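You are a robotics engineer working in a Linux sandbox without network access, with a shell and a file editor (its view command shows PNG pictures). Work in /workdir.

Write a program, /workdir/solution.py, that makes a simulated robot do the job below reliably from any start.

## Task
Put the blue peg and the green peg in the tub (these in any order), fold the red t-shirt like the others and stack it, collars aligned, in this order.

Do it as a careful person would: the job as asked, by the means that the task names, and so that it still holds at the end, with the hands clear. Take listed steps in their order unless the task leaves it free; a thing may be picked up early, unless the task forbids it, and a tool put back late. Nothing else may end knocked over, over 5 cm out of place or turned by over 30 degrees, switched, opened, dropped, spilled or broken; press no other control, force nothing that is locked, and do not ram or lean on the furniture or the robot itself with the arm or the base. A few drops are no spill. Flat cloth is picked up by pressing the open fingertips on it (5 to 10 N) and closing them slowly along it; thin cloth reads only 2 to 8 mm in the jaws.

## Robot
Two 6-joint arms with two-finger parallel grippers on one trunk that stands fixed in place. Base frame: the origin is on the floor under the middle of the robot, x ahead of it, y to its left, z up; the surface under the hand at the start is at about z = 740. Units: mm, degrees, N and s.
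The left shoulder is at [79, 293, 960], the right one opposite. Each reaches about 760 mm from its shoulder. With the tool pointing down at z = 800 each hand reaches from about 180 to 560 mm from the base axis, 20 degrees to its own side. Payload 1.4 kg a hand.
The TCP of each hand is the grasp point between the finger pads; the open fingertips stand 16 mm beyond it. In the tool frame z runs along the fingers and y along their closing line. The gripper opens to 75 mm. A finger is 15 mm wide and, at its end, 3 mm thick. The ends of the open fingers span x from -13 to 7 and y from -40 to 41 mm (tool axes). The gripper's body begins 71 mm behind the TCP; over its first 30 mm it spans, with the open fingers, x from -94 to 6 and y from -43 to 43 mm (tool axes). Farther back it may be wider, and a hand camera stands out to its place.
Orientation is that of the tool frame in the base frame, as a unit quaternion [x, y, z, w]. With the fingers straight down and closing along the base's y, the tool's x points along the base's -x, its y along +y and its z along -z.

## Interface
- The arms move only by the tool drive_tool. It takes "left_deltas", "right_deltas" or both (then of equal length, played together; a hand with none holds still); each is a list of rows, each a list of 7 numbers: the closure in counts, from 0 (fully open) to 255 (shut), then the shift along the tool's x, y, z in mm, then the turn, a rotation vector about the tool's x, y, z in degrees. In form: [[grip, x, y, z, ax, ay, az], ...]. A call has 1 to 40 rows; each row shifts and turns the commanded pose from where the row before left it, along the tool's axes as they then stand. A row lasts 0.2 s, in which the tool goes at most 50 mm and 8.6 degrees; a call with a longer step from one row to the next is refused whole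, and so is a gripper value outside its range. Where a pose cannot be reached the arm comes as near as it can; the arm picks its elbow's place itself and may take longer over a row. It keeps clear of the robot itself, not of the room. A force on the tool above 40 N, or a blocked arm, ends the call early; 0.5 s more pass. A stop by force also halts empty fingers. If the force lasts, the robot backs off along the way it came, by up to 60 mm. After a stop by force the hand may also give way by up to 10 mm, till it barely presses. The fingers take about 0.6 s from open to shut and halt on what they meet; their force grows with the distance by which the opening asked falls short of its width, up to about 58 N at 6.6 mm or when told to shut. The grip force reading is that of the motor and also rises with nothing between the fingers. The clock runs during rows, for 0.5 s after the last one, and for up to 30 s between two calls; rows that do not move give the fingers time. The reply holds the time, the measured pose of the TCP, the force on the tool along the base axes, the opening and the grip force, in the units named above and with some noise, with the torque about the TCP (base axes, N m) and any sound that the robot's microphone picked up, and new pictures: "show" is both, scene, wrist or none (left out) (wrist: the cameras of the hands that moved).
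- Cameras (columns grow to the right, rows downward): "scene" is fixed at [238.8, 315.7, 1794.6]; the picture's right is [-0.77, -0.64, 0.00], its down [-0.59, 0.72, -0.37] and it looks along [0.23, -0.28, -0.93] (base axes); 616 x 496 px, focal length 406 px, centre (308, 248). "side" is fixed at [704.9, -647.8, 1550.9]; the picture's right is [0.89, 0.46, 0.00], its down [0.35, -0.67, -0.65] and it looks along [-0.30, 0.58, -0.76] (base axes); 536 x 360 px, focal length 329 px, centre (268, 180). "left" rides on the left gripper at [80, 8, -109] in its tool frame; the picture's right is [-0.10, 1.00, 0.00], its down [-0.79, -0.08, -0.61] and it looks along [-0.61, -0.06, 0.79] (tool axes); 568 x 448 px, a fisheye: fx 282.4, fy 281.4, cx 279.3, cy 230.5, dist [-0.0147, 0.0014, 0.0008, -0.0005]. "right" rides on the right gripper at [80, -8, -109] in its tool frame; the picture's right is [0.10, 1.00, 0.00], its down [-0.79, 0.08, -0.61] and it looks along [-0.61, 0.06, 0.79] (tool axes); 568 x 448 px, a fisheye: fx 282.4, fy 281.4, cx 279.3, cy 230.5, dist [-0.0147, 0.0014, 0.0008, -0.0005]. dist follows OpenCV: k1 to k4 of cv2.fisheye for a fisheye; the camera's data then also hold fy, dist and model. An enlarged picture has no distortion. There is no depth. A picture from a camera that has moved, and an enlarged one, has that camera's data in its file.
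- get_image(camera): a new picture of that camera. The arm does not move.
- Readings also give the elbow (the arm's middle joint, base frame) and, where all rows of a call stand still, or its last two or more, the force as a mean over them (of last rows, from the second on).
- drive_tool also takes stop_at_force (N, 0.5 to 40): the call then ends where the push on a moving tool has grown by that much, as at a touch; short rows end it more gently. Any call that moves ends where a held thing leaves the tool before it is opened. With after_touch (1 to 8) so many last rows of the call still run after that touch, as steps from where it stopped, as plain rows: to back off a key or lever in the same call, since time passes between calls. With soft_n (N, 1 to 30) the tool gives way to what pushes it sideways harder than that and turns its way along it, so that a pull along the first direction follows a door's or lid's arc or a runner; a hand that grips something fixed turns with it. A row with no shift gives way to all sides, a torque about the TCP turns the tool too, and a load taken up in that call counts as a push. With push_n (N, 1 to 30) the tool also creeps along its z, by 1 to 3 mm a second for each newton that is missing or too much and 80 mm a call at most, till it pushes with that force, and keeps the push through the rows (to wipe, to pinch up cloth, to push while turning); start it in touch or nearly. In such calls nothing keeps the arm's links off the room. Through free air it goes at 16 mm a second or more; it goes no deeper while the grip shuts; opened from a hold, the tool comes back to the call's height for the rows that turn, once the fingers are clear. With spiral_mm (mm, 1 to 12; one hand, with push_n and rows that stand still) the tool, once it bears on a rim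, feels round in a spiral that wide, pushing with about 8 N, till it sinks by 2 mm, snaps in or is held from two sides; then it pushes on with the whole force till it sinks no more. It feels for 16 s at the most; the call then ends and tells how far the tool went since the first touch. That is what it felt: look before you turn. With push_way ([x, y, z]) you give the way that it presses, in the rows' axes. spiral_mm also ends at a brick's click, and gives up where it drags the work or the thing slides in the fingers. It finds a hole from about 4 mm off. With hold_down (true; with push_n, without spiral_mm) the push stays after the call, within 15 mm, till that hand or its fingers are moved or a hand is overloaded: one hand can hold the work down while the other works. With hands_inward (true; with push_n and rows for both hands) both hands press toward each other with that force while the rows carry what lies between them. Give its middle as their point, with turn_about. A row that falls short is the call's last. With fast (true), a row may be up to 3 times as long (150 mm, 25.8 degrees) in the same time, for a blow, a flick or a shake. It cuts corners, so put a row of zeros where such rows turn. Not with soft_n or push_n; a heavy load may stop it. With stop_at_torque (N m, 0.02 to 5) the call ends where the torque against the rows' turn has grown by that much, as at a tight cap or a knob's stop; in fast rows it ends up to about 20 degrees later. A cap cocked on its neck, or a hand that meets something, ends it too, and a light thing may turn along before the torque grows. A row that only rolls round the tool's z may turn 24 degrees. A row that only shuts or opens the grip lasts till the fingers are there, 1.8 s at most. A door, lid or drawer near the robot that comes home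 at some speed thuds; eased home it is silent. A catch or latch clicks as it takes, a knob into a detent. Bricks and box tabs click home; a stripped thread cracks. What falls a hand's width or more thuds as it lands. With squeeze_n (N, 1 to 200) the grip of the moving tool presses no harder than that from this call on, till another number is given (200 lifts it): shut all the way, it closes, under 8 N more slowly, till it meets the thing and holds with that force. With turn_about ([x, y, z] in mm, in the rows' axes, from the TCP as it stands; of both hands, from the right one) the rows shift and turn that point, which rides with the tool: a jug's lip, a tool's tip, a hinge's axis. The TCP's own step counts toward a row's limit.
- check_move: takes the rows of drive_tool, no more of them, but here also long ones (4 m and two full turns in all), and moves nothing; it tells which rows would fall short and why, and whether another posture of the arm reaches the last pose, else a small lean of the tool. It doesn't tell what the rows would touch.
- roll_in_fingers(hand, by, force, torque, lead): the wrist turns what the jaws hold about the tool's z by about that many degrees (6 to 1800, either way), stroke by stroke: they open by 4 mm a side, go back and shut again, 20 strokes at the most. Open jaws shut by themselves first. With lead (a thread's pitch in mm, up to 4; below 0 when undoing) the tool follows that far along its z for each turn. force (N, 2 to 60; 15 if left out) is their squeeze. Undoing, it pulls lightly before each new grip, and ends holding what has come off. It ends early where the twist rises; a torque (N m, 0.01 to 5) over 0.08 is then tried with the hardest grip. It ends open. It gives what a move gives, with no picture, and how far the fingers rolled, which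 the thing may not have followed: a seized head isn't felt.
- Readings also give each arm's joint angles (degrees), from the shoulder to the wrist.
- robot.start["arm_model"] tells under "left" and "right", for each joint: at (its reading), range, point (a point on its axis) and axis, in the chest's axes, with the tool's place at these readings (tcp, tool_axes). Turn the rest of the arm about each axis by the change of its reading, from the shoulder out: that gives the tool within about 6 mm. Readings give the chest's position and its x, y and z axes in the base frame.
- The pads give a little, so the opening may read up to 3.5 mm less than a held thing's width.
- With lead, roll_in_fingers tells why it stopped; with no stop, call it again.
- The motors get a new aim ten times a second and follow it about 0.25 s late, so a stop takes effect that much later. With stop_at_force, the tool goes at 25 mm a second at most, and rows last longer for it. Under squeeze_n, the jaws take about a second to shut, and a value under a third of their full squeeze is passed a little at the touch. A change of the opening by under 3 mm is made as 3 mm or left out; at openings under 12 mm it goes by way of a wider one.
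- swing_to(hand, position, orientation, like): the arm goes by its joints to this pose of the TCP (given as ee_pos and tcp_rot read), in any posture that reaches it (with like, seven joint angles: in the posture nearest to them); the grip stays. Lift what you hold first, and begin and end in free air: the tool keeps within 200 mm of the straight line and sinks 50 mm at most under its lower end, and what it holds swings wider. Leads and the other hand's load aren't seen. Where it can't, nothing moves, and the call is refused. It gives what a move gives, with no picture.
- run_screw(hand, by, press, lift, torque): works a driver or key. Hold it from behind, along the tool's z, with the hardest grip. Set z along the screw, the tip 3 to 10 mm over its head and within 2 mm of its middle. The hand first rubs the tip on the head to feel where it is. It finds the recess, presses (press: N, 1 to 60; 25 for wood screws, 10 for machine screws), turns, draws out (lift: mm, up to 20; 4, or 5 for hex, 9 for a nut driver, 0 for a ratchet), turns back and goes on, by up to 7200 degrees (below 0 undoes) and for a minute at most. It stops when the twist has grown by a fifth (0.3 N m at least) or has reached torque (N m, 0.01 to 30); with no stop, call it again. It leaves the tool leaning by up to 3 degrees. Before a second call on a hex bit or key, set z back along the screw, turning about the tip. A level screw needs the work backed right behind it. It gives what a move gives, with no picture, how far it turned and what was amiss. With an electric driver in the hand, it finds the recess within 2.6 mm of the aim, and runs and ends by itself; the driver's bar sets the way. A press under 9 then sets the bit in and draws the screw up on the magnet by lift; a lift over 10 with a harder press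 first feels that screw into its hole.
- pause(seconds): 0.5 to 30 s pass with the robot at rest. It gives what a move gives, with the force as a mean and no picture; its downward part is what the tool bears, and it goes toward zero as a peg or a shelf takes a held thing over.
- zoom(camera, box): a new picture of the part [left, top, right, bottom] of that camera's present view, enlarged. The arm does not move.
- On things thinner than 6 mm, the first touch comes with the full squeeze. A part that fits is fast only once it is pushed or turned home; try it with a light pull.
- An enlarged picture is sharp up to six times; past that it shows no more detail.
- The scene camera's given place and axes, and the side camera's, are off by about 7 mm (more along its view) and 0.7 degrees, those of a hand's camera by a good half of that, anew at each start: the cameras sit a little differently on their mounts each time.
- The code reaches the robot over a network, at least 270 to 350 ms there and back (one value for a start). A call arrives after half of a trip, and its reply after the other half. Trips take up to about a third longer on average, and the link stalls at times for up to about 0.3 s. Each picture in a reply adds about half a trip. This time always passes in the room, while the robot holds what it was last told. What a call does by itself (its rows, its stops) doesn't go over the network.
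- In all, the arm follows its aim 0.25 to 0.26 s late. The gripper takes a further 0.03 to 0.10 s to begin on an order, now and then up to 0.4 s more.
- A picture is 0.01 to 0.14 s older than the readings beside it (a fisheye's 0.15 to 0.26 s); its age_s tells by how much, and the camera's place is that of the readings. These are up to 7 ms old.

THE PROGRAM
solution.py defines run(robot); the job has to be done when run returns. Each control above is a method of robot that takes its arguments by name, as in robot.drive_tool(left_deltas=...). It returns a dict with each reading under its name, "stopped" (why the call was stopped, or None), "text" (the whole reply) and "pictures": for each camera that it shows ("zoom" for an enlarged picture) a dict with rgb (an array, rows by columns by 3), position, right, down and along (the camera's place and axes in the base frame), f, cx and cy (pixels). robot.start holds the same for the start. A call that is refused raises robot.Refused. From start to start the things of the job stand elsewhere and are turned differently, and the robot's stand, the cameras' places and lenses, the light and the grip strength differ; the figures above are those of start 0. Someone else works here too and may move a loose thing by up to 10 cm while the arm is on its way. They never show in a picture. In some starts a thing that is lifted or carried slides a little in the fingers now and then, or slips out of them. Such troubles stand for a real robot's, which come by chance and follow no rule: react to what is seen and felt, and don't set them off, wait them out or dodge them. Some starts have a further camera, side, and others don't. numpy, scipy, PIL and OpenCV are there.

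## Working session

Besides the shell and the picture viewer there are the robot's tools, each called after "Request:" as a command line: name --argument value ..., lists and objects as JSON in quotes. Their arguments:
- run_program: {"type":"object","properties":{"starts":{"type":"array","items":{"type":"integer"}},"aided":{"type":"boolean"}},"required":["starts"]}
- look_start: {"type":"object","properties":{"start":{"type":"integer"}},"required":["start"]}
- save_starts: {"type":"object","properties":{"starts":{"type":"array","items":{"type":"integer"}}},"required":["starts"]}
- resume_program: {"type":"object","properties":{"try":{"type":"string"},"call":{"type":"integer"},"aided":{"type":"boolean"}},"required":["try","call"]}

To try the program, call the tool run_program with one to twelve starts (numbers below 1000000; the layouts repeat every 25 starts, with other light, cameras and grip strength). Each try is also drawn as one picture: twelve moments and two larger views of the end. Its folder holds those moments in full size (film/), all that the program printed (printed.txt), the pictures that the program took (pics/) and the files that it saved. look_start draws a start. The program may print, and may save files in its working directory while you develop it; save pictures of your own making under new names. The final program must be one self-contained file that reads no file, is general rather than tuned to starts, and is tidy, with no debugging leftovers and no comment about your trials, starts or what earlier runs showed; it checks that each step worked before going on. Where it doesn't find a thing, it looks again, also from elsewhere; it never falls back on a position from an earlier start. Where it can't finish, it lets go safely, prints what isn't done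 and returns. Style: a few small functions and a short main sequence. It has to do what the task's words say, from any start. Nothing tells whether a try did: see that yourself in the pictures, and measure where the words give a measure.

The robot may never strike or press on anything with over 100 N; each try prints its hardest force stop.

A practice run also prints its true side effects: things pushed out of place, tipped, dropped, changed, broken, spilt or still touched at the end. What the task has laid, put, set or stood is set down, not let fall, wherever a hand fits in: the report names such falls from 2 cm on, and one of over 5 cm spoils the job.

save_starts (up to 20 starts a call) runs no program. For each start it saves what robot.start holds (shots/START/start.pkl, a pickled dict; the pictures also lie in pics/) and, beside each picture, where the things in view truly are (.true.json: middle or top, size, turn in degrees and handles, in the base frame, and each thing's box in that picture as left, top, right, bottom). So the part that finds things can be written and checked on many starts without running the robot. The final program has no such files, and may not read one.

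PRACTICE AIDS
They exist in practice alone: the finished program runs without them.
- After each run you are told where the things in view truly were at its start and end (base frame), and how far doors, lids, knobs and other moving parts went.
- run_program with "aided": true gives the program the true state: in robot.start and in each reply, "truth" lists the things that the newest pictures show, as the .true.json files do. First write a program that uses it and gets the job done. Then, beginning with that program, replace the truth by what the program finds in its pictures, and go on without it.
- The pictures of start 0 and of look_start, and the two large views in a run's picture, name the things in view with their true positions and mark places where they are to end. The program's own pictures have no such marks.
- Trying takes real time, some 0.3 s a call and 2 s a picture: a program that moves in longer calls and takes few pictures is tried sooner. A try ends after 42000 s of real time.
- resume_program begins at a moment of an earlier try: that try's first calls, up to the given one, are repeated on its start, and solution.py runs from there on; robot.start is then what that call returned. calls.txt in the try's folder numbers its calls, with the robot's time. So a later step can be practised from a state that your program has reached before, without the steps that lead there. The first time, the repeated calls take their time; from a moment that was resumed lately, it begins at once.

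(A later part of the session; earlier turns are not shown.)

View /workdir/m0.png

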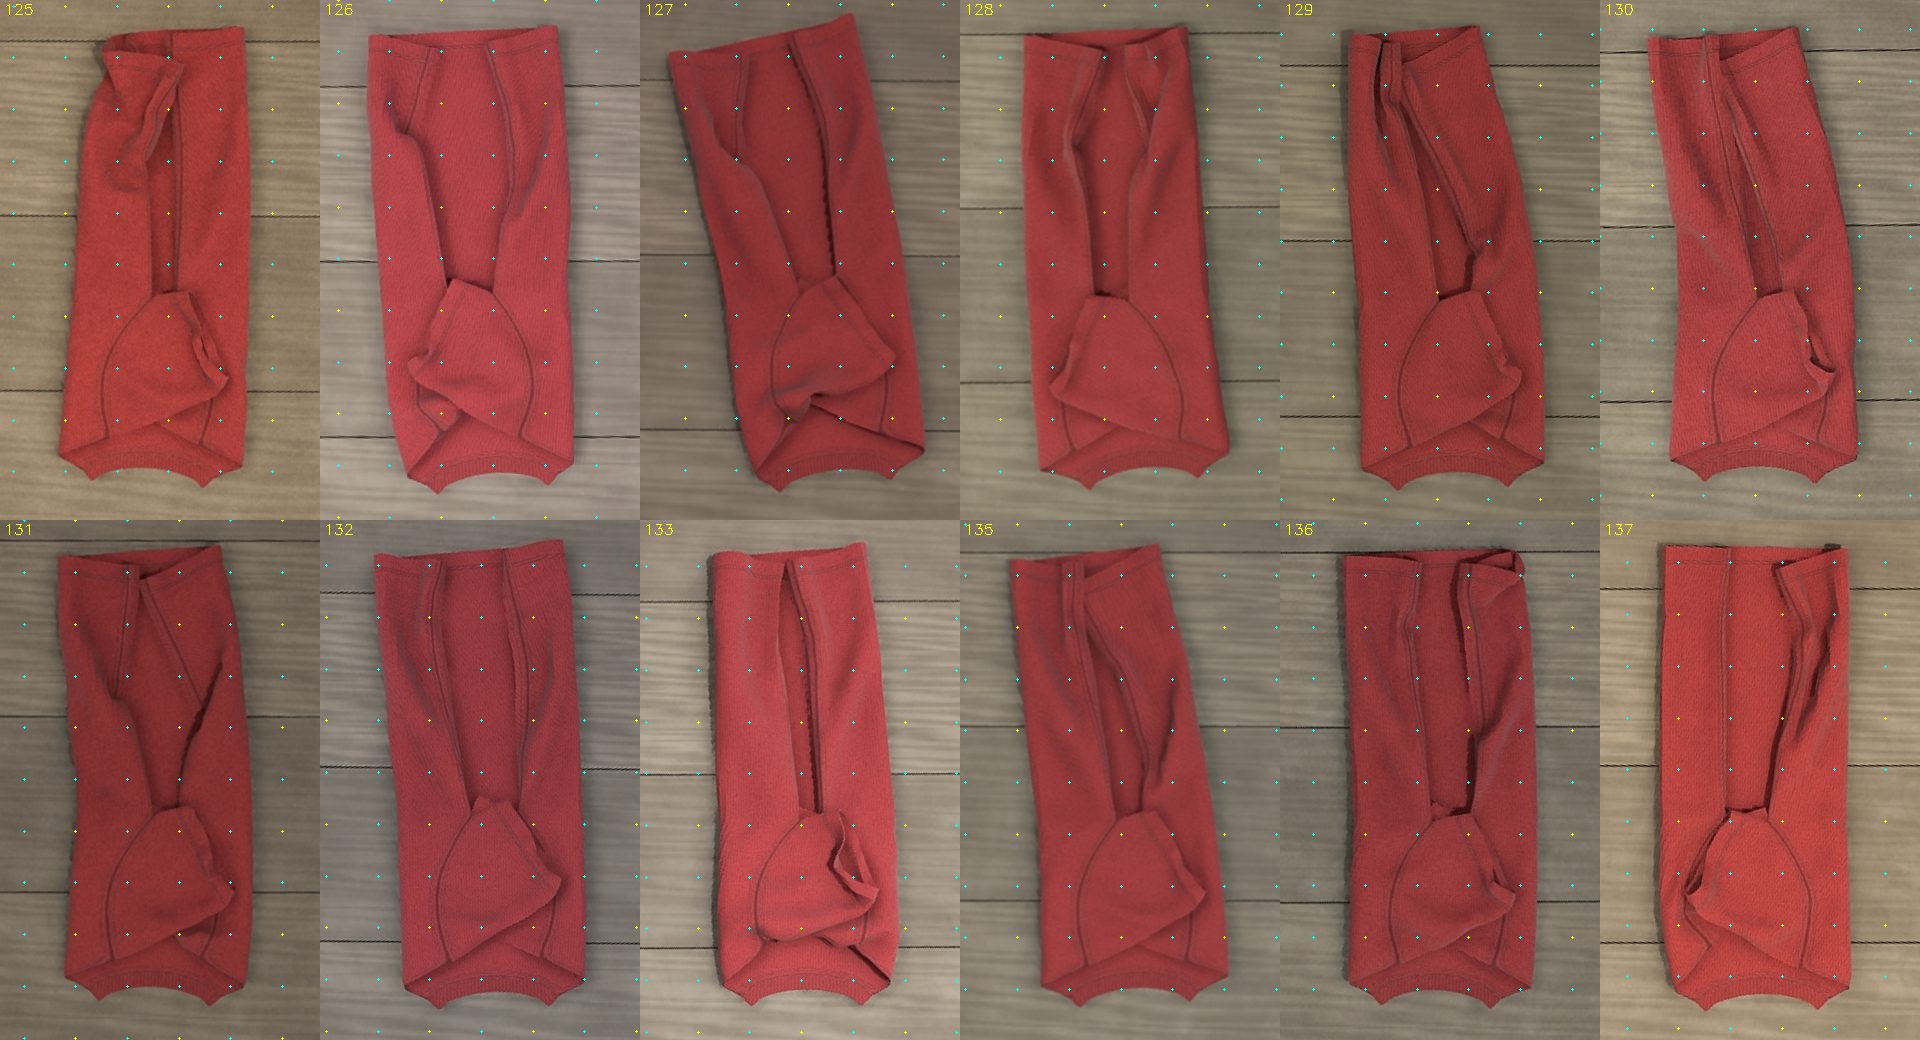

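```bash
cd /workdir/dev; wc -l core.py pegs.py cloth.py dbg.py e17.py; cat core.py
```

```text
  531 core.py
  208 pegs.py
  451 cloth.py
   66 dbg.py
   33 e17.py
 1289 total
from contextlib import suppress
from itertools import product

import cv2
import numpy as np
from scipy.ndimage import map_coordinates
from scipy.optimize import least_squares
from scipy.spatial import cKDTree
from scipy.spatial.transform import Rotation

TABLE = 740.0
CLOTH = TABLE + 4.0
MIDDLE = np.array([440.0, 0.0])
UP = np.array([0.0, 0.0, 1.0])
SIDE = {"left": 1, "right": -1}
JOINTS = [0, 1, 3, 4, 5, 6]
FRICTION_LAG = np.radians([0.2, 0.3, 0.95, 1.4, 0.85, 1.0])
LAG_PER_REACH = np.radians([0.0, 2.6, 0.0, 0.0, 0.0, 0.0]) / 1000  # rad / mm
STEADY_SAG = np.radians([0.0, 0.25, 0.1, 0.0, 0.0, 0.0])
STIFFNESS = np.array([80.0, 80.0, 80.0, 10.0, 10.0, 10.0]) * 1000  # N mm / rad
FINGERTIP = np.array([0.0, 0.0, 16.0])
OPEN, SHUT = 75.0, 0.0


class Trouble(Exception):
    """A step did not work."""


def spin(vector):
    return Rotation.from_rotvec(vector).as_matrix()


def unit(vector):
    return vector / np.linalg.norm(vector)


def turn_between(a, b):
    return Rotation.from_matrix(a.T @ b).as_rotvec()


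def along(degrees):
    return np.array([np.cos(np.radians(degrees)), np.sin(np.radians(degrees))])


def bearing(vector):
    return np.degrees(np.arctan2(vector[1], vector[0]))


def wrap(degrees, period=360):
    return (degrees + period / 2) % period - period / 2


def at(xy, z):
    return np.array([xy[0], xy[1], z], float)


def attitude(yaw, pitch=0.0, roll=0.0):
    """Fingers down, leaning by pitch towards yaw and by roll to the left of it."""
    lean = Rotation.from_euler("ZXY", [yaw, roll, -pitch], degrees=True)
    return lean.as_matrix() @ np.diag([-1.0, 1.0, -1.0])


def leaning(yaw, toward, degrees):
    """Fingers down at this yaw, then leant over to point toward a bearing."""
    return spin(at(along(toward - 90), 0) * np.radians(degrees)) @ attitude(yaw)


class Arm:
    """Kinematics of one arm, with what is known of its errors and of its present command."""

    def __init__(self, name, start):
        model, chest = start["arm_model"][name], np.array(start["chest position"])
        self.name = name
        self.zero = np.radians(model["at"])[JOINTS]
        self.limits = np.radians(model["range"])[JOINTS]
        self.limits[2, 0] = np.radians(18)
        self.points = np.array(model["point"])[JOINTS] + chest
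        axes = np.array(model["axis"])[JOINTS]
        self.axes = axes / np.linalg.norm(axes, axis=1, keepdims=True)
        self.tcp = np.array(model["tcp"]) + chest
        self.frame = Rotation.from_matrix(np.array(model["tool_axes"]).T).as_matrix()
        self.base = self.points[0, :2]
        self.joint_error, self.camera_error = np.zeros(6), np.zeros(3)
        self.read(start)
        self.restart(self.reading, OPEN)

    def read(self, reply):
        self.q = np.radians(reply[self.name + "_joint angles"])[JOINTS]
        self.width = reply[self.name + "_grip_width"]
        self.reading = (np.array(reply[self.name + "_ee_pos"]),
                        Rotation.from_quat(reply[self.name + "_tcp_rot"]).as_matrix())

    def restart(self, command, gap):
        """Go on from where the arm stands, under the given commanded TCP pose."""
        self.command, self.lead = command, np.zeros(6)
        tip, frame = self.pose()
        self.goal = dict(tip=tip, frame=frame, gap=gap, press=0.0)

    def chain(self, q):
        turns = spin(self.axes * (q - self.zero)[:, None])
        frame, shift, points, axes = np.eye(3), np.zeros(3), [], []
        for point, axis, turn in zip(self.points, self.axes, turns):
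            points.append(frame @ point + shift)
            axes.append(frame @ axis)
            shift = shift + frame @ (point - turn @ point)
            frame = frame @ turn
        return frame @ self.tcp + shift, frame @ self.frame, np.array(points), np.array(axes)

    def forward(self, q):
        """True fingertip place, tool axes and Jacobian at these joint readings."""
        tcp, frame, points, axes = self.chain(q + self.joint_error)
        tip = tcp + frame @ FINGERTIP
        return tip, frame, np.vstack([np.cross(axes, tip - points).T, axes.T])

    def pose(self):
        return self.forward(self.q)[:2]

    def inverse(self, tip, frame, q=None):
        """Joint readings that bring the fingertips nearest to the pose, and the miss in mm."""
        q = self.zero if q is None else q
        weight = np.array([1, 1, 1, 200, 200, 200])
        for _ in range(40):
            here, axes, jacobian = self.forward(q)
            miss = np.r_[tip - here, axes @ turn_between(axes, frame)] * weight
            if np.abs(miss).max() < 0.1:
                break
            jacobian = jacobian * weight[:, None]
            step = np.linalg.solve(jacobian.T @ jacobian + 100 * np.eye(6), jacobian.T @ miss)
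            q = np.clip(q + step * min(1, 0.4 / np.abs(step).max()), *self.limits.T)
        return q, np.linalg.norm(miss)

    def shortfall(self):
        """How far the fingertips stand from their goal, as far as friction explains it."""
        return np.clip(self.goal["tip"] - self.pose()[0], -10, 10)

    def reaches(self, tip, frame, elbow=32):
        q, miss = self.inverse(tip, frame)
        room = np.minimum(q - self.limits[:, 0], self.limits[:, 1] - q)
        return miss < 1 and q[2] > np.radians(elbow) and room.min() > np.radians(3)

    def least_lean(self, tips, yaw, toward=None, least=0):
        """Tool axes with this yaw, leaning as little as brings all these places into easy reach."""
        for degrees in range(least, 56, 2):
            frame = leaning(yaw, yaw if toward is None else toward, degrees)
            if all(self.reaches(tip, frame) for tip in tips):
                return frame
        raise Trouble(f"the {self.name} hand cannot reach {tips[0].round()}")

    def way_up(self):
        """A place well above the table that the hand reaches with its present tool axes."""
        tip, frame = self.goal["tip"], self.goal["frame"]
        for height, pull in product((max(tip[2], 885), 850, 820), range(0, 200, 20)):
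            place = at(tip[:2] + pull * unit(self.base - tip[:2]), height)
            if self.reaches(place, frame, elbow=26):
                return place
        return tip

    def commands(self, goals):
        """TCP poses to command so that the soft, sticky joints follow these goals."""
        q, poses = self.q, []
        for goal in goals:
            target, miss = self.inverse(goal["tip"], goal["frame"], q)
            if miss > 16:
                raise Trouble(f"the {self.name} hand cannot reach {goal['tip'].round()}")
            travel = target - q
            share = np.minimum(1, (travel / np.radians(0.4)) ** 2)
            self.lead = self.lead + share * (np.sign(travel) - self.lead)
            q = target
            lag = FRICTION_LAG + LAG_PER_REACH * np.linalg.norm(self.chain(q)[2][4, :2] - self.base)
            push = -goal["press"] * self.forward(q)[2][2] / STIFFNESS
            self.aim = np.clip(q + self.lead * lag - STEADY_SAG + push, *self.limits.T)
            poses.append(self.chain(self.aim)[:2])
        return poses


def blend(a, b, share):
    goal = {key: a[key] + (b[key] - a[key]) * share for key in ("tip", "gap", "press")}
    return dict(goal, frame=a["frame"] @ spin(turn_between(a["frame"], b["frame"]) * share))


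class Rig:
    """The robot, driven by fingertip goals in the calibrated frame."""

    def __init__(self, robot):
        self.robot = robot
        self.arms = {name: Arm(name, robot.start) for name in SIDE}
        self.left, self.right = self.arms["left"], self.arms["right"]
        self.scene = robot.start["pictures"].get("scene") or robot.get_image(camera="scene")["pictures"]["scene"]
        self.scene_error = np.zeros(6)
        self.parked = set()

    def take(self, reply):
        for arm in self.arms.values():
            arm.read(reply)
        self.reply = reply
        return reply

    def move(self, routes, step=35.0, **options):
        """Lead each arm through its keys (changes of tip, frame, gap, press; rows), in step."""
        goals, last = {arm: [] for arm in routes}, {arm: arm.goal for arm in routes}
        for keys in zip(*routes.values()):
            ends = {arm: {**last[arm], "rows": 1, **key} for arm, key in zip(routes, keys)}
            count = max(max(end["rows"], np.linalg.norm(end["tip"] - last[arm]["tip"]) / end.get("step", step),
                            np.degrees(np.linalg.norm(turn_between(last[arm]["frame"], end["frame"]))) / 6.5)
                        for arm, end in ends.items())
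            count = int(np.ceil(count))
            for arm, end in ends.items():
                goals[arm] += [blend(last[arm], end, (i + 1) / count) for i in range(count)]
                last[arm] = goals[arm][-1]
        poses = {arm: arm.commands(goals[arm]) for arm in routes}
        for arm in routes:
            arm.goal = last[arm]
        return self.play(poses, goals, options)

    def play(self, poses, goals, options):
        rows = {arm: [] for arm in poses}
        for i in range(len(next(iter(poses.values())))):
            parts = max(max(np.linalg.norm(poses[arm][i][0] - arm.command[0]) / 49,
                            np.degrees(np.linalg.norm(turn_between(arm.command[1], poses[arm][i][1]))) / 8.5, 1)
                        for arm in poses)
            parts = int(np.ceil(parts))
            for arm in poses:
                (place, frame), (end, end_frame) = arm.command, poses[arm][i]
                turn = turn_between(frame, end_frame) / parts
                grip = int(round(255 * (1 - goals[arm][i]["gap"] / OPEN)))
                for k in range(parts):
                    shift = (frame @ spin(turn * k)).T @ (end - place) / parts
                    rows[arm].append([grip, *shift.tolist(), *np.degrees(turn).tolist()])
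                arm.command = poses[arm][i]
                self.parked.discard(arm)
        total = len(next(iter(rows.values())))
        for first in range(0, total, 40):
            deltas = {arm.name + "_deltas": rows[arm][first:first + 40] for arm in rows}
            reply = self.take(self.robot.drive_tool(**deltas, **(options if first + 40 >= total else {})))
            if reply["stopped"]:
                for arm in rows:
                    arm.restart(arm.reading, arm.goal["gap"])
                raise Trouble(reply["stopped"])
            if "out of reach" in reply["text"]:
                for arm in rows:
                    arm.restart(arm.reading, arm.goal["gap"])
                    with suppress(Trouble):
                        self.swing(arm, *arm.pose())
                raise Trouble("a hand fell short of its way")
        return reply

    def swing(self, arm, tip, frame):
        tcp, axes = arm.chain(arm.inverse(tip, frame)[0])[:2]
        try:
            self.take(self.robot.swing_to(hand=arm.name, position=tcp.tolist(),
                                          orientation=Rotation.from_matrix(axes).as_quat().tolist()))
        except self.robot.Refused as refusal:
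            raise Trouble(str(refusal)) from refusal
        arm.restart((tcp, axes), arm.goal["gap"])
        self.parked.discard(arm)

    def park(self, *arms):
        """Swing the arms out to the sides, clear of the scene camera's view of the table."""
        for arm in arms or self.arms.values():
            if arm not in self.parked:
                side = SIDE[arm.name]
                self.swing(arm, at(arm.base + 300 * along(80 * side), 960), attitude(80 * side))
                self.parked.add(arm)

    def approach(self, arm, xy):
        """Bring a parked arm over the table, short of a place."""
        if arm in self.parked:
            heading = bearing(xy - arm.base)
            reach = np.clip(np.linalg.norm(xy - arm.base), 300, 380)
            self.swing(arm, at(arm.base + reach * along(heading), 900), attitude(heading))

    def retreat(self, *arms):
        """Draw the hands up and back, and park them."""
        self.move({arm: [dict(tip=arm.way_up())] for arm in arms}, step=45)
        self.park(*arms)

    def together(self, *stages, **options):
        """Move through stages, each of which holds one key for every arm that takes part."""
        return self.move({arm: [stage[arm] for stage in stages] for arm in stages[0]}, **options)

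    def touch_down(self, stage):
        """Lower the hands from above till they press lightly. Gives how much higher each met the floor."""
        self.move({arm: [dict(key, tip=key["tip"] + 22 * UP), dict(key, step=8), dict(press=5.0, rows=2)]
                   for arm, key in stage.items()})
        return {arm: -arm.shortfall()[2] for arm in stage}

    def look(self, centre, radius):
        """An enlarged scene picture of the table round this place."""
        corners = [at(centre + radius * along(a), TABLE) for a in range(0, 360, 30)]
        pixels = project(self.scene, np.array(corners))
        size = np.array(self.scene["rgb"].shape[1::-1])
        box = np.r_[np.clip(pixels.min(0), 0, size - 20), np.clip(pixels.max(0), 20, size)]
        picture = self.robot.zoom(camera="scene", box=[int(b) for b in box])["pictures"]["zoom"]
        return shifted(picture, self.scene_error[:3], spin(self.scene_error[3:]))

    def peek(self, arm, *keys):
        """Move a hand, and give its camera's picture with the camera's calibrated place."""
        picture = self.move({arm: [*keys, dict(rows=2)]}, show="wrist")["pictures"][arm.name]
        return mounted(picture, arm, arm.reading, arm.q)

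    def views(self):
        """Pictures of the table: from above first, then from the hands."""
        self.park()
        yield self.look(MIDDLE, 600)
        for arm in self.arms.values():
            for heading in np.array([30, -10, -50]) * SIDE[arm.name]:
                self.swing(arm, at(arm.base + 330 * along(heading), 960), attitude(heading, 15))
                yield self.peek(arm)
            self.park(arm)

    def find(self, finder, name):
        for picture in self.views():
            if (found := finder(picture)) is not None:
                self.park()
                return found
        raise Trouble(f"{name} is nowhere to be seen")


# ---------------------------------------------------------------- cameras

def shifted(picture, shift, turn):
    axes = {key: turn @ np.array(picture[key]) for key in ("right", "down", "along")}
    return {**picture, **axes, "position": picture["position"] + shift}


def mounted(picture, arm, reading, q):
    tip, frame, _ = arm.forward(q)
    turn = frame @ reading[1].T
    place = tip + frame @ (arm.camera_error - FINGERTIP) + turn @ (picture["position"] - reading[0])
    return shifted(picture, place - picture["position"], turn)


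def project(picture, points):
    offset = points - picture["position"]
    x, y, z = (offset @ picture[key] for key in ("right", "down", "along"))
    if picture.get("model") == "fisheye":
        radius = np.hypot(x, y) + 1e-9
        angle = np.arctan2(radius, z)
        z = radius / (angle * np.polyval([*picture["dist"][::-1], 1], angle ** 2))
    return np.stack([picture["cx"] + picture["f"] * x / z,
                     picture["cy"] + picture.get("fy", picture["f"]) * y / z], -1)


def rays(picture, pixels):
    x = (pixels[:, 0] - picture["cx"]) / picture["f"]
    y = (pixels[:, 1] - picture["cy"]) / picture.get("fy", picture["f"])
    z = np.ones_like(x)
    if picture.get("model") == "fisheye":
        angle = radius = np.hypot(x, y) + 1e-9
        for _ in range(4):
            angle = radius / np.polyval([*picture["dist"][::-1], 1], angle ** 2)
        z = radius / np.tan(angle)
    directions = np.c_[x, y, z] @ np.array([picture["right"], picture["down"], picture["along"]])
    return directions / np.linalg.norm(directions, axis=1, keepdims=True)


def on_plane(picture, pixels, height):
    directions = rays(picture, pixels)
    drop = np.minimum(directions[:, 2:], -1e-3)
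    return (picture["position"] + directions * (height - picture["position"][2]) / drop)[:, :2]


def top_view(picture, centre, radius, height, pitch):
    """Colours on a level square round a place, rows along x and columns along y."""
    steps = np.arange(-radius, radius + pitch / 2, pitch)
    x, y = np.meshgrid(centre[0] + steps, centre[1] + steps, indexing="ij")
    pixels = project(picture, np.dstack([x, y, np.full_like(x, height)])).astype(np.float32)
    return cv2.remap(np.ascontiguousarray(picture["rgb"]), pixels, None, cv2.INTER_LINEAR), np.dstack([x, y])


def channels(picture):
    return cv2.split(cv2.GaussianBlur(picture["rgb"].astype(np.float32), (0, 0), 0.8) + 4)


def redness(picture):
    r, g, b = channels(picture)
    return (r - np.maximum(g, 0.8 * b)) / (r + g) - np.maximum(0, (g - b) / (r + g))


def yellowness(picture):
    r, g, b = channels(picture)
    return (np.minimum(r, 1.3 * g) - b) / (r + b)


def contours(mask):
    found = cv2.findContours(mask.astype(np.uint8), cv2.RETR_EXTERNAL, cv2.CHAIN_APPROX_NONE)[0]
    return [c[:, 0].astype(float) for c in sorted(found, key=cv2.contourArea, reverse=True)]


def red_contour(picture):
    found = contours(redness(picture) > 0.24)
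    if not found:
        raise Trouble("the red t-shirt is not in view")
    return found[0]


def area(outline):
    return cv2.contourArea(outline.astype(np.float32))


def centroid(outline):
    m = cv2.moments(outline.astype(np.float32))
    return np.array([m["m10"], m["m01"]]) / m["m00"]


class Frame:
    """Plane coordinates: u along the heading, v to the left of it."""

    def __init__(self, origin, yaw):
        self.origin, self.yaw = np.array(origin, float), yaw
        self.axes = np.array([along(yaw), along(yaw + 90)])

    def local(self, points):
        return (points - self.origin) @ self.axes.T

    def world(self, u, v):
        return self.origin + np.array([u, v]) @ self.axes


def boxed(outline, yaw):
    """Middle frame and size of the rectangle with this heading round an outline."""
    frame = Frame([0, 0], yaw)
    local = frame.local(outline)
    return Frame(frame.world(*(local.min(0) + local.max(0)) / 2), yaw), np.ptp(local, axis=0)


def mirror_axis(outline):
    """Frame at the centroid of an outline, along its best axis of symmetry."""
    centre, tree = centroid(outline), cKDTree(outline)

    def misfit(yaw):
        frame = Frame(centre, yaw)
        return tree.query(centre + frame.local(outline[::4]) * [1, -1] @ frame.axes)[0].mean()

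    rough = min(range(-90, 90, 3), key=misfit)
    return Frame(centre, min(np.arange(rough - 3, rough + 3, 0.2), key=misfit))


def flat_shirt(outline):
    """Frame of a flat shirt (origin at the collar, u to the hem), with its outline in it."""
    frame = mirror_axis(outline)
    u, v = frame.local(outline).T
    if u[np.abs(v).argmax()] > 0:
        frame, u = Frame(frame.origin, wrap(frame.yaw + 180)), -u
    frame = Frame(frame.world(u.min(), 0), frame.yaw)
    return frame, frame.local(outline)


# ---------------------------------------------------------------- calibration

def edge_pixels(picture):
    """Points of the shirt's outline where it borders on bare table."""
    pixels = red_contour(picture)
    cols, rows = pixels.astype(int).T
    down, right = np.gradient(cv2.GaussianBlur(redness(picture), (0, 0), 1.5))
    outward = -np.c_[right[rows, cols], down[rows, cols]]
    outward /= np.linalg.norm(outward, axis=1, keepdims=True) + 1e-9
    size = np.array(picture["rgb"].shape[1::-1])
    beyond = np.clip(pixels + 5 * outward, 0, size - 1).astype(int)
    r, g, b = cv2.GaussianBlur(picture["rgb"], (0, 0), 1)[beyond[:, 1], beyond[:, 0]].astype(float).T
    clear = (r > 55) & (r > 1.03 * b) & (r < 1.5 * g) & (pixels.min(1) > 5) & ((size - pixels).min(1) > 6)
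    return (pixels + 0.5 * outward)[clear]


def fit_errors(rig, overview, views):
    """Fit camera and joint errors so that all pictures agree on the shirt's outline."""
    margin = 150
    mask = np.zeros(np.add(overview["rgb"].shape[:2], 2 * margin), np.uint8)
    cv2.fillPoly(mask, [red_contour(overview).astype(np.int32) + margin], 1)
    distance = cv2.distanceTransform(1 - mask, cv2.DIST_L2, 5) - cv2.distanceTransform(mask, cv2.DIST_L2, 5)
    distance = cv2.GaussianBlur(distance - 0.5 * np.sign(distance), (0, 0), 1)
    distance *= (overview["position"][2] - TABLE) / overview["f"]
    spread = np.r_[5, 5, 8, np.radians([0.5] * 3), np.tile(np.r_[np.radians([0.5, 0.3, 0.4, 2, 2, 2]), 3.5, 3.5, 3.5], 2)]

    def residuals(x, scale):
        errors = x * spread
        rig.scene_error = errors[:6]
        for arm, own in zip(rig.arms.values(), errors[6:].reshape(2, 9)):
            arm.joint_error, arm.camera_error = own[:6], own[6:]
        scene, misses = shifted(overview, errors[:3], spin(errors[3:6])), []
        for arm, reading, q, picture, pixels, weights in views:
            points = on_plane(mounted(picture, arm, reading, q), pixels, CLOTH)
            seen = project(scene, np.c_[points, np.full(len(points), CLOTH)]) + margin
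            misses.append(weights * map_coordinates(distance, seen.T[::-1], order=1, mode="nearest"))
        misses = np.concatenate(misses)
        return np.r_[np.sign(misses) * scale * np.sqrt(np.log1p((misses / scale) ** 2)) / 3, x]

    x = np.zeros(len(spread))
    for scale in (6.0, 1.5):
        x = least_squares(residuals, x, args=(scale,), max_nfev=12).x
    return 3 * np.median(np.abs(residuals(x, 1e3)[:-len(x)]))


def calibrate(rig):
    rig.park()
    overview = rig.look(MIDDLE, 400)
    shirt, _ = flat_shirt(on_plane(overview, red_contour(overview), CLOTH))
    views = []
    for arm in rig.arms.values():
        side = SIDE[arm.name]
        rig.swing(arm, at(arm.base + [320, 0], 920), attitude(0))
        for u, v, z, yaw in ((200, 230, 850, 0), (350, 130, 810, 0), (230, 30, 810, -20),
                             (130, -140, 810, -55), (70, 70, 830, -80), (120, 170, 880, -40)):
            tip = at(shirt.world(u, v * side), z)
            try:
                frame = arm.least_lean([tip], yaw * side, least=6)
                rig.move({arm: [dict(tip=tip, frame=frame), dict(rows=2)]}, show="wrist")
            except Trouble:
                continue
            picture = rig.reply["pictures"][arm.name]
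            pixels = edge_pixels(picture)[::5]
            steepness = -rays(picture, pixels)[:, 2]
            pixels, steepness = pixels[steepness > 0.2], steepness[steepness > 0.2]
            blur = (picture["position"][2] - TABLE) / steepness ** 2 / picture["f"]
            views.append((arm, arm.reading, arm.q, picture, pixels, 1 / (1 + blur)))
        rig.park(arm)
    return fit_errors(rig, overview, views)


def follow(frame, marks, outline):
    """Move the frame so that the marks (in its coordinates) lie on the outline again."""
    tree = cKDTree(outline)

    def misses(x):
        moved = Frame(frame.origin + x[:2], frame.yaw + x[2] / 4)
        return np.r_[tree.query(moved.origin + marks @ moved.axes, k=2)[0].mean(1), 0.05 * x]

    x = np.zeros(3)
    for scale in (10.0, 2.0):
        x = least_squares(misses, x + 1e-3, loss="cauchy", f_scale=scale, x_scale=5, diff_step=None).x
    return Frame(frame.origin + x[:2], frame.yaw + x[2] / 4)
```

```bash
cd /workdir/dev; cat pegs.py; cat dbg.py; cat e17.py; cat mk.sh; cat sum.sh
```

```text
# ---------------------------------------------------------------- pegs

PEG_LENGTH, PEG_HEIGHT = 82.0, 15.0
TUB_SIZE, TUB_RIM, TUB_FLOOR = np.array([130.0, 100.0]), TABLE + 50, TABLE + 4
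CARRY = TUB_RIM + 30
PEG_GAP, PEG_SQUEEZE = 50.0, 15
RELAY = np.array([400.0, 0.0])


def tint(picture, colour):
    r, g, b = channels(picture)
    own, other = (b, g) if colour == "blue" else (g, b)
    return (own - np.maximum(r, other)) / own


def covered(picture, measure, level, place):
    """Whether there is cloth of a colour round a place."""
    return np.mean(measure(dict(rgb=top_view(picture, place, 40, TABLE + 10, 2.0)[0])) > level) > 0.1


def find_peg(picture, colour, centre=MIDDLE, radius=650):
    """Frame along the peg of this colour, or None."""
    rgb, places = top_view(picture, centre, radius + 50, TABLE + PEG_HEIGHT / 2, 1.5)
    strength, best = tint(dict(rgb=rgb), colour), (2.2, None)
    for level in (0.35, 0.25, 0.17, 0.1, 0.0, -0.2):
        _, labels, stats, _ = cv2.connectedComponentsWithStats((strength > level).astype(np.uint8))
        for label in np.flatnonzero((stats[:, 4] > 200) & (stats[:, 2:4].max(1) < 75)):
            blob = (labels == label).astype(np.uint8)
            ring = cv2.dilate(blob, np.ones((15, 15))) - cv2.dilate(blob, np.ones((7, 7)))
            own, around = np.percentile(strength[blob > 0], 80), np.percentile(strength[ring > 0], 80)
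            points = places[blob > 0]
            frame, size = boxed(points, bearing(np.linalg.svd(points - points.mean(0), full_matrices=False)[2][0]))
            misfit = abs(size[0] - PEG_LENGTH) / 8 + abs(size[1] - 26) / 12 + max(0, 0.3 - own + around) * 8
            near = np.linalg.norm(frame.origin - centre) < radius and 150 < frame.origin[0] < 850
            if misfit < best[0] and own > 0.08 and near and not covered(picture, yellowness, 0.28, frame.origin):
                best = misfit, frame
    return best[1]


def find_tub(picture, centre=MIDDLE, radius=550):
    """Frame along the tub, known by its bright rim, or None."""
    rgb, places = top_view(picture, centre, radius + 90, TUB_RIM, 2.0)
    light = np.log(cv2.GaussianBlur(rgb.astype(np.float32), (0, 0), 0.7).min(2) + 10)
    seen = cv2.erode((rgb.max(2) > 12).astype(np.uint8), np.ones((7, 7)))
    slopes = np.dstack(np.gradient(light)) * seen[..., None]
    slopes = (slopes / (np.linalg.norm(slopes, axis=2, keepdims=True) + 0.03)).astype(np.float32)
    grid = np.dstack(np.mgrid[-90:91:2, -90:91:2])
    best = 0.38, None
    for yaw in range(-180, 0, 3):
        corner = np.abs(Frame([0, 0], yaw).local(grid)) - TUB_SIZE / 2 + 20
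        outside = np.linalg.norm(np.maximum(corner, 0), axis=2) + np.minimum(corner.max(2), 0) - 20
        rim = np.exp(-((outside + 1.5) / 3) ** 2) + 0.7 / (1 + np.exp(np.clip(outside, -30, 30)))
        pattern = np.dstack(np.gradient(rim)).astype(np.float32)
        match = cv2.matchTemplate(slopes, pattern, cv2.TM_CCORR) / np.linalg.norm(pattern, axis=2).sum()
        row, column = np.unravel_index(match.argmax(), match.shape)
        if match[row, column] > best[0]:
            best = match[row, column], Frame(places[row + 45, column + 45], yaw)
    say('tub',best[0])
    return best[1]


def same_place(a, b):
    return np.linalg.norm(a.origin - b.origin) < 15 and abs(wrap(a.yaw - b.yaw, 180)) < 15


def low_tip(xy, floor, frame, gap):
    """The fingertips' place at which the lower one just clears the floor."""
    return at(xy, floor + 2 + gap / 2 * abs(frame[2, 1]) + 8 * abs(frame[2, 0]))


def grip_axes(arm, xy, yaw, spare=0):
    """Tool axes for working at a place or a little beyond it, with the jaws closing across a direction."""
    heading = bearing(xy - arm.base)
    tips = [at(xy, TABLE), at(xy + spare * along(heading), CARRY + 10)]
    return arm.least_lean(tips, heading + wrap(yaw - heading, 180), heading)


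def check_held(arm):
    if arm.width < 6:
        raise Trouble("the peg is not in the jaws")


def take_peg(rig, arm, colour, peg):
    """Grip a peg across its middle and lift it. Gives its axis in the tool's frame."""
    rig.approach(arm, peg.origin)
    for _ in range(4):
        frame, expected = grip_axes(arm, peg.origin, peg.yaw), peg
        picture = rig.peek(arm, dict(tip=at(peg.origin, TABLE) - 85 * frame[:, 2], frame=frame, gap=PEG_GAP))
        peg = find_peg(picture, colour, peg.origin, 130)
        if peg is None:
            raise Trouble(f"the {colour} peg is not where it was seen")
        say('peg',colour,peg.origin,round(peg.yaw),'was',expected.origin,round(expected.yaw))
        if same_place(peg, expected):
            break
    frame = grip_axes(arm, peg.origin, peg.yaw)
    floor = TABLE + rig.touch_down({arm: dict(tip=low_tip(peg.origin, TABLE, frame, PEG_GAP), frame=frame)})[arm]
    floor += 8 if covered(picture, redness, 0.24, peg.origin) else 0
    place = peg.origin + arm.shortfall()[:2] / 2
    rig.move({arm: [dict(tip=low_tip(place, floor, frame, PEG_GAP), press=0.0, rows=2),
                    dict(tip=low_tip(place, floor, frame, 22), gap=SHUT, rows=4), dict(rows=3)]}, squeeze_n=PEG_SQUEEZE)
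    rig.move({arm: [dict(tip=at(peg.origin, CARRY), step=20)]})
    check_held(arm)
    return frame.T @ at(along(peg.yaw), 0)


def set_down(rig, arm, tip, frame):
    """Lower the held peg from above this place, let it go and rise again."""
    rig.move({arm: [dict(tip=at(tip, CARRY), frame=frame, step=30), dict(rows=1), dict(tip=tip + 14 * UP, step=12)]})
    check_held(arm)
    rig.move({arm: [dict(tip=tip + arm.shortfall(), step=6), dict(rows=1), dict(gap=34.0, rows=2), dict(rows=2)]})
    rig.move({arm: [dict(tip=at(tip, CARRY), step=15)]}, squeeze_n=200)


def pass_across(rig, colour, peg):
    """With the left hand, lay a peg where the right one can take it."""
    arm = rig.left
    take_peg(rig, arm, colour, peg)
    frame = spin(UP * np.radians(bearing(RELAY - arm.base) - bearing(peg.origin - arm.base))) @ arm.goal["frame"]
    set_down(rig, arm, low_tip(RELAY, CLOTH + 4, frame, 34), frame)
    rig.retreat(arm)


def tub_pose(arm, tub, floor, axis):
    """The lowest pose of the hand at which peg and fingers fit into the tub's opening."""
    fingers = np.array([[x, y * (20 + back / 4), -back] for back in range(0, 90, 5)
                        for x, y in product((7, -13 - 0.93 * back), (-1, 1))])
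    peg = np.array([axis * end * PEG_LENGTH / 2 + [0, side, 0] for end, side in product((-1, 1), (-12, 12))])
    poses = []
    for turn, spare in product((0, -12, 12, -25, 25), (0, 12, 25)):
        try:
            frame = grip_axes(arm, tub.origin, tub.yaw + turn, spare)
        except Trouble:
            continue
        points = np.r_[peg, fingers] @ frame.T
        for height in np.arange(floor + 5 - points[:, 2].min(), TUB_RIM, 2):
            box, size = boxed(points[height + points[:, 2] < TUB_RIM + 4, :2], tub.yaw)
            if (size < TUB_SIZE - 24).all():
                if arm.reaches(at(tub.origin - box.origin, CARRY + 20), frame, elbow=28):
                    poses.append((at(tub.origin - box.origin, height), frame))
                break
    if not poses:
        raise Trouble("the hand does not fit into the tub")
    return min(poses, key=lambda pose: pose[0][2])


def lies_in(tub, picture, colour):
    rgb, places = top_view(picture, tub.origin, 80, TUB_FLOOR + PEG_HEIGHT, 1.0)
    inside = (np.abs(tub.local(places)) < TUB_SIZE / 2).all(2) & (rgb.max(2) > 40)
    say('in tub',np.count_nonzero((tint(dict(rgb=rgb), colour) > 0.15) & inside))
    return np.count_nonzero((tint(dict(rgb=rgb), colour) > 0.15) & inside) > 200


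def put_in_tub(rig, colour, peg, tub, floor):
    """With the right hand, lay a peg in the tub. Tells whether it is seen there."""
    arm = rig.right
    axis = take_peg(rig, arm, colour, peg)
    heading = bearing(tub.origin - arm.base)
    rig.move({arm: [dict(tip=at(arm.base + 400 * along(heading), CARRY + 30), frame=attitude(heading))]}, step=30)
    for _ in range(4):
        (tip, frame), expected = tub_pose(arm, tub, floor, axis), tub
        picture = rig.peek(arm, dict(tip=at(tip, CARRY + 20), frame=frame, step=30))
        check_held(arm)
        tub = find_tub(picture, tub.origin, 130) or find_tub(rig.look(tub.origin, 250), tub.origin, 150) or tub
        say('TUB',tub.origin,tub.yaw,'was',expected.origin,expected.yaw,'tip',tip,frame[:,2])
        if same_place(tub, expected):
            break
    set_down(rig, arm, *tub_pose(arm, tub, floor, axis))
    picture = rig.peek(arm, dict(tip=arm.way_up()))
    rig.park(arm)
    return lies_in(tub, picture, colour)


def stow_peg(rig, colour, floor):
    for _ in range(7):
        try:
            peg = rig.find(lambda picture: find_peg(picture, colour), f"the {colour} peg")
            tub = rig.find(find_tub, "the tub")
            if (np.abs(tub.local(peg.origin)) < TUB_SIZE / 2 + 5).all():
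                return
            if peg.origin[1] > 0 and np.linalg.norm(peg.origin - rig.right.base) > 520:
                pass_across(rig, colour, peg)
            elif put_in_tub(rig, colour, peg, tub, floor):
                return
        except Trouble as trouble:
            let_go_safely(rig, trouble)
    raise Trouble(f"the {colour} peg is not in the tub")


def let_go_safely(rig, trouble):
    """Set down whatever the hands still hold, open them and park the arms."""
    print("trouble:", trouble)
    say('TROUBLE',trouble)
    busy = [arm for arm in rig.arms.values() if arm not in rig.parked]
    holding = [arm for arm in busy if arm.goal["gap"] == SHUT and arm.width > 1.2]
    if holding:
        with suppress(Trouble):
            rig.move({arm: [dict(tip=at(arm.goal["tip"], TABLE + 10), press=0.0, step=10)] for arm in holding},
                     stop_at_force=14)
    for arm in busy:
        with suppress(Trouble):
            rig.move({arm: [dict(gap=34.0, press=0.0, rows=3), dict(rows=2)]}, squeeze_n=200)
        for height in range(int(arm.goal["tip"][2]) + 20, int(CARRY) + 20, 20):
            with suppress(Trouble):
                rig.move({arm: [dict(tip=at(arm.goal["tip"], height))]})
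        with suppress(Trouble):
            rig.move({arm: [dict(tip=arm.way_up())]})
    rig.park()

# ---- development helpers
import os,time,pickle,sys
np.set_printoptions(precision=1,suppress=True,linewidth=200)
T0=time.time()
def say(*a):
    with open('log.txt','a') as f: print(f'[{time.time()-T0:5.0f}]',*a,file=f)
_move=Rig.move
def _logged(self,routes,step=35.0,**o):
    f=sys._getframe(1)
    while f.f_code.co_name in ('together','peek'): f=f.f_back
    tag=f.f_code.co_name
    try: return _move(self,routes,step,**o)
    finally:
        r=self.reply
        odd=[l for l in r['text'].split('\n') if not l.startswith(('time_s','left_','right_','chest','left joints','right joints'))]
        if odd: say('TEXT',odd)
        for arm in routes:
            tip,fr=arm.pose()
            if hasattr(arm,'aim'):
              with open('lag.txt','a') as f: print(arm.name[0],round(tip[2]),arm.goal['press'],*np.degrees(np.r_[arm.q,np.radians(arm.lead),arm.aim-arm.q]).round(2),*(arm.reading[0]-arm.chain(arm.q)[0]).round(1),tag,file=f)
            say(f"{r['time_s']:6.1f}",tag,arm.name[0],'goal',arm.goal['tip'],'off',tip-arm.goal['tip'],'rot',np.degrees(turn_between(arm.goal['frame'],fr)),'F',np.array(r[arm.name+'_wrist_force']),'w',arm.width,r['stopped'] or '')
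Rig.move=_logged
SIDECAM={}
def side_view(rig,c,rad,name=None):
    if 'p' not in SIDECAM:
        try: SIDECAM['p']=rig.robot.start['pictures'].get('side') or rig.robot.get_image(camera='side')['pictures']['side']
        except Exception: SIDECAM['p']=rig.scene
    p=SIDECAM['p'];px=project(p,np.array([at(np.array(c[:2])+rad*along(a),z) for a in range(0,360,30) for z in (740,740+rad/2)]))
    size=np.array(p['rgb'].shape[1::-1]);box=np.r_[np.clip(px.min(0),0,size-20),np.clip(px.max(0),20,size)]
    return rig.robot.zoom(camera='scene' if p is rig.scene else 'side',box=[int(b) for b in box])['pictures']['zoom']
def ortho(p,z,c,rad,name,s=1.0):
    xs=np.arange(c[0]+rad,c[0]-rad,-s);ys=np.arange(c[1]+rad,c[1]-rad,-s)
    X=np.stack([*np.meshgrid(xs,ys,indexing='ij'),np.full((len(xs),len(ys)),z)],-1);uv=project(p,X).astype(np.float32)
    im=cv2.remap(np.ascontiguousarray(p['rgb'][:,:,::-1]),uv[...,0],uv[...,1],cv2.INTER_LINEAR)
    for x in range(0,1000,50):
        for y in range(-1000,1000,50): cv2.circle(im,(int((ys[0]-y)/s),int((xs[0]-x)/s)),1,(255,255,0) if x%100 or y%100 else (0,255,255),-1)
    cv2.imwrite(name+'.png',im)
COUNT=[0]
def say_picture(rig,p,c,rad,z):
    rad=min(rad,290) if rad>250 else 170; name='o%02d'%COUNT[0] if rad>250 else ('final' if z>780 else 'packet'); COUNT[0]+=1
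    ortho(p,z,c,rad,name,rad/300); dump(rig,name)
def dump(rig,name,**extra):
    st=dict(scene_error=rig.scene_error.tolist(),arms={n:(a.joint_error.tolist(),a.camera_error.tolist(),a.command[0].tolist(),a.command[1].tolist(),float(a.goal['gap'])) for n,a in rig.arms.items()},parked=[a.name for a in rig.parked],t=rig.reply['time_s'],**extra)
    with open('state_'+name+'.txt','w') as f: f.write(repr(st))
def restore(rig,st):
    rig.scene_error=np.array(st['scene_error'])
    for n,a in rig.arms.items():
        j,t,p,R,g=st['arms'][n];a.joint_error=np.array(j);a.camera_error=np.array(t);a.restart((np.array(p),np.array(R)),g)
    rig.parked={rig.arms[n] for n in st['parked']};rig.reply=rig.robot.start

TRUE={}
def truth(rig,tag):
    r=rig.robot.get_image(camera='scene'); TRUE.update({t['name']:t for t in r.get('truth') or []})
    if tag=='start' or 'red t-shirt' not in TRUE: return
    t=TRUE['red t-shirt']; y=TRUE.get('folded yellow t-shirt'); c=np.array(t.get('own_corners',t['corners'])); nk=np.array(t['neck']); m=np.array(t['centre'])
    f=Frame(y['centre'][:2],wrap(y['yaw']+90,180)) if tag=='final' and y else Frame(m[:2],0); z=782 if tag=='final' else 740
    I=lambda p:' '.join('(%d %d %d)'%(*f.local(q[:2]),q[2]-z) for q in np.atleast_2d(p))
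    say('TRUTH',tag,'top',t['top_z']-z,'mid',I(m),'neck',I(nk),'hem',I(c[:2]),'slv',I(c[2:]),{k:v for k,v in t.items() if k not in('name','centre','corners','own_corners','neck','top_z','box','lies_open')} or '')
def start_no(): return int(os.getcwd().split('start')[-1].split('_')[0])

def run(robot):
    import traceback
    try: experiment(robot)
    except Exception: say('FAILED',traceback.format_exc()[-700:])
DEBUG=False

P=dict(spress=3.,back=54,more=-3,wipe=45,wdir=90,wrise=8,rise=55,short1=8,short2=-6,margin=15,spread=6,h=275,over=38,croll=-10,toe=10,
       depth=37,ltilt=74,H=230,low=35,sag=10,sweep=180,loose=1,side=-5,g=70,rear=25,rshare=.6,rsplay=-25,share=0.3,sbite=42,swipe=55,cbite=34,slack=0.05,ahead=3)
VARIANTS={0:dict(),
 1:dict(sag=6,rear=15,spread=3),
 2:dict(g=60,rear=20,sbite=46),
 3:dict(g=80,slack=0),
 4:dict(sag=6,low=45,spread=3,sbite=46),
 5:dict(g=60,sag=4,rear=10,slack=0),
 6:dict(rear=15,sweep=160),
 7:dict(sag=4,spread=3,slack=0),
 8:dict(sbite=46),
 10:dict(g=60,sag=6,rear=15,H=210),
 11:dict(g=80,sag=6,spread=9),
 12:dict()}
def pat(rig,pile):
    arm=rig.right; rig.approach(arm,pile.origin)
    for u in (-85,-35):
        for v in (42,-42):
            key=dict(tip=at(pile.world(u,v),PILE_TOP+12),frame=attitude(pile.yaw),gap=56.,press=0.)
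            if key['tip'][0]<180: continue
            rig.together(raised({arm:key},60)); rig.touch_down({arm:key}); rig.together(raised({arm:dict(key,step=12)},60))
    rig.retreat(arm)
def experiment(robot):
    rig=Rig(robot); P.update(VARIANTS[start_no()%25]); say(VARIANTS[start_no()%25])
    say('fit',calibrate(rig)); dump(rig,'cal'); truth(rig,'start')
    try:
        stow_peg(rig,'blue',TUB_FLOOR); stow_peg(rig,'green',TUB_FLOOR+12)
    except Trouble as t: say('PEGFAIL',t)
    try: fold_and_stack(rig)
    finally:
        side_view(rig,[320,-410],220); truth(rig,'final')
        if 'pile' in P: pat(rig,P['pile']); side_view(rig,[320,-410],220); truth(rig,'final')
#!/bin/bash
cd /workdir/dev; cat core.py "$@" > ../solution.py; python3 -m py_compile ../solution.py; date
#!/bin/bash
cd /workdir/runs; L=$(ls | tail -1 | cut -c1-3); for d in $(ls -d ${1:-$L}_* | sort -t t -k3 -n); do echo "== ${d#*start} $(head -1 $d/log.txt | cut -c9- | tr -d "' {}")"; grep -E "TROUBLE|PEGFAIL|Trouble:|Error|PACKET|PLAN|RESULT|MISSED${2:+|$2}" $d/log.txt | sed 's/^\[[ 0-9]*\]//' | cut -c1-160; grep LOOK $d/log.txt | tail -1 | cut -c13-; done
```

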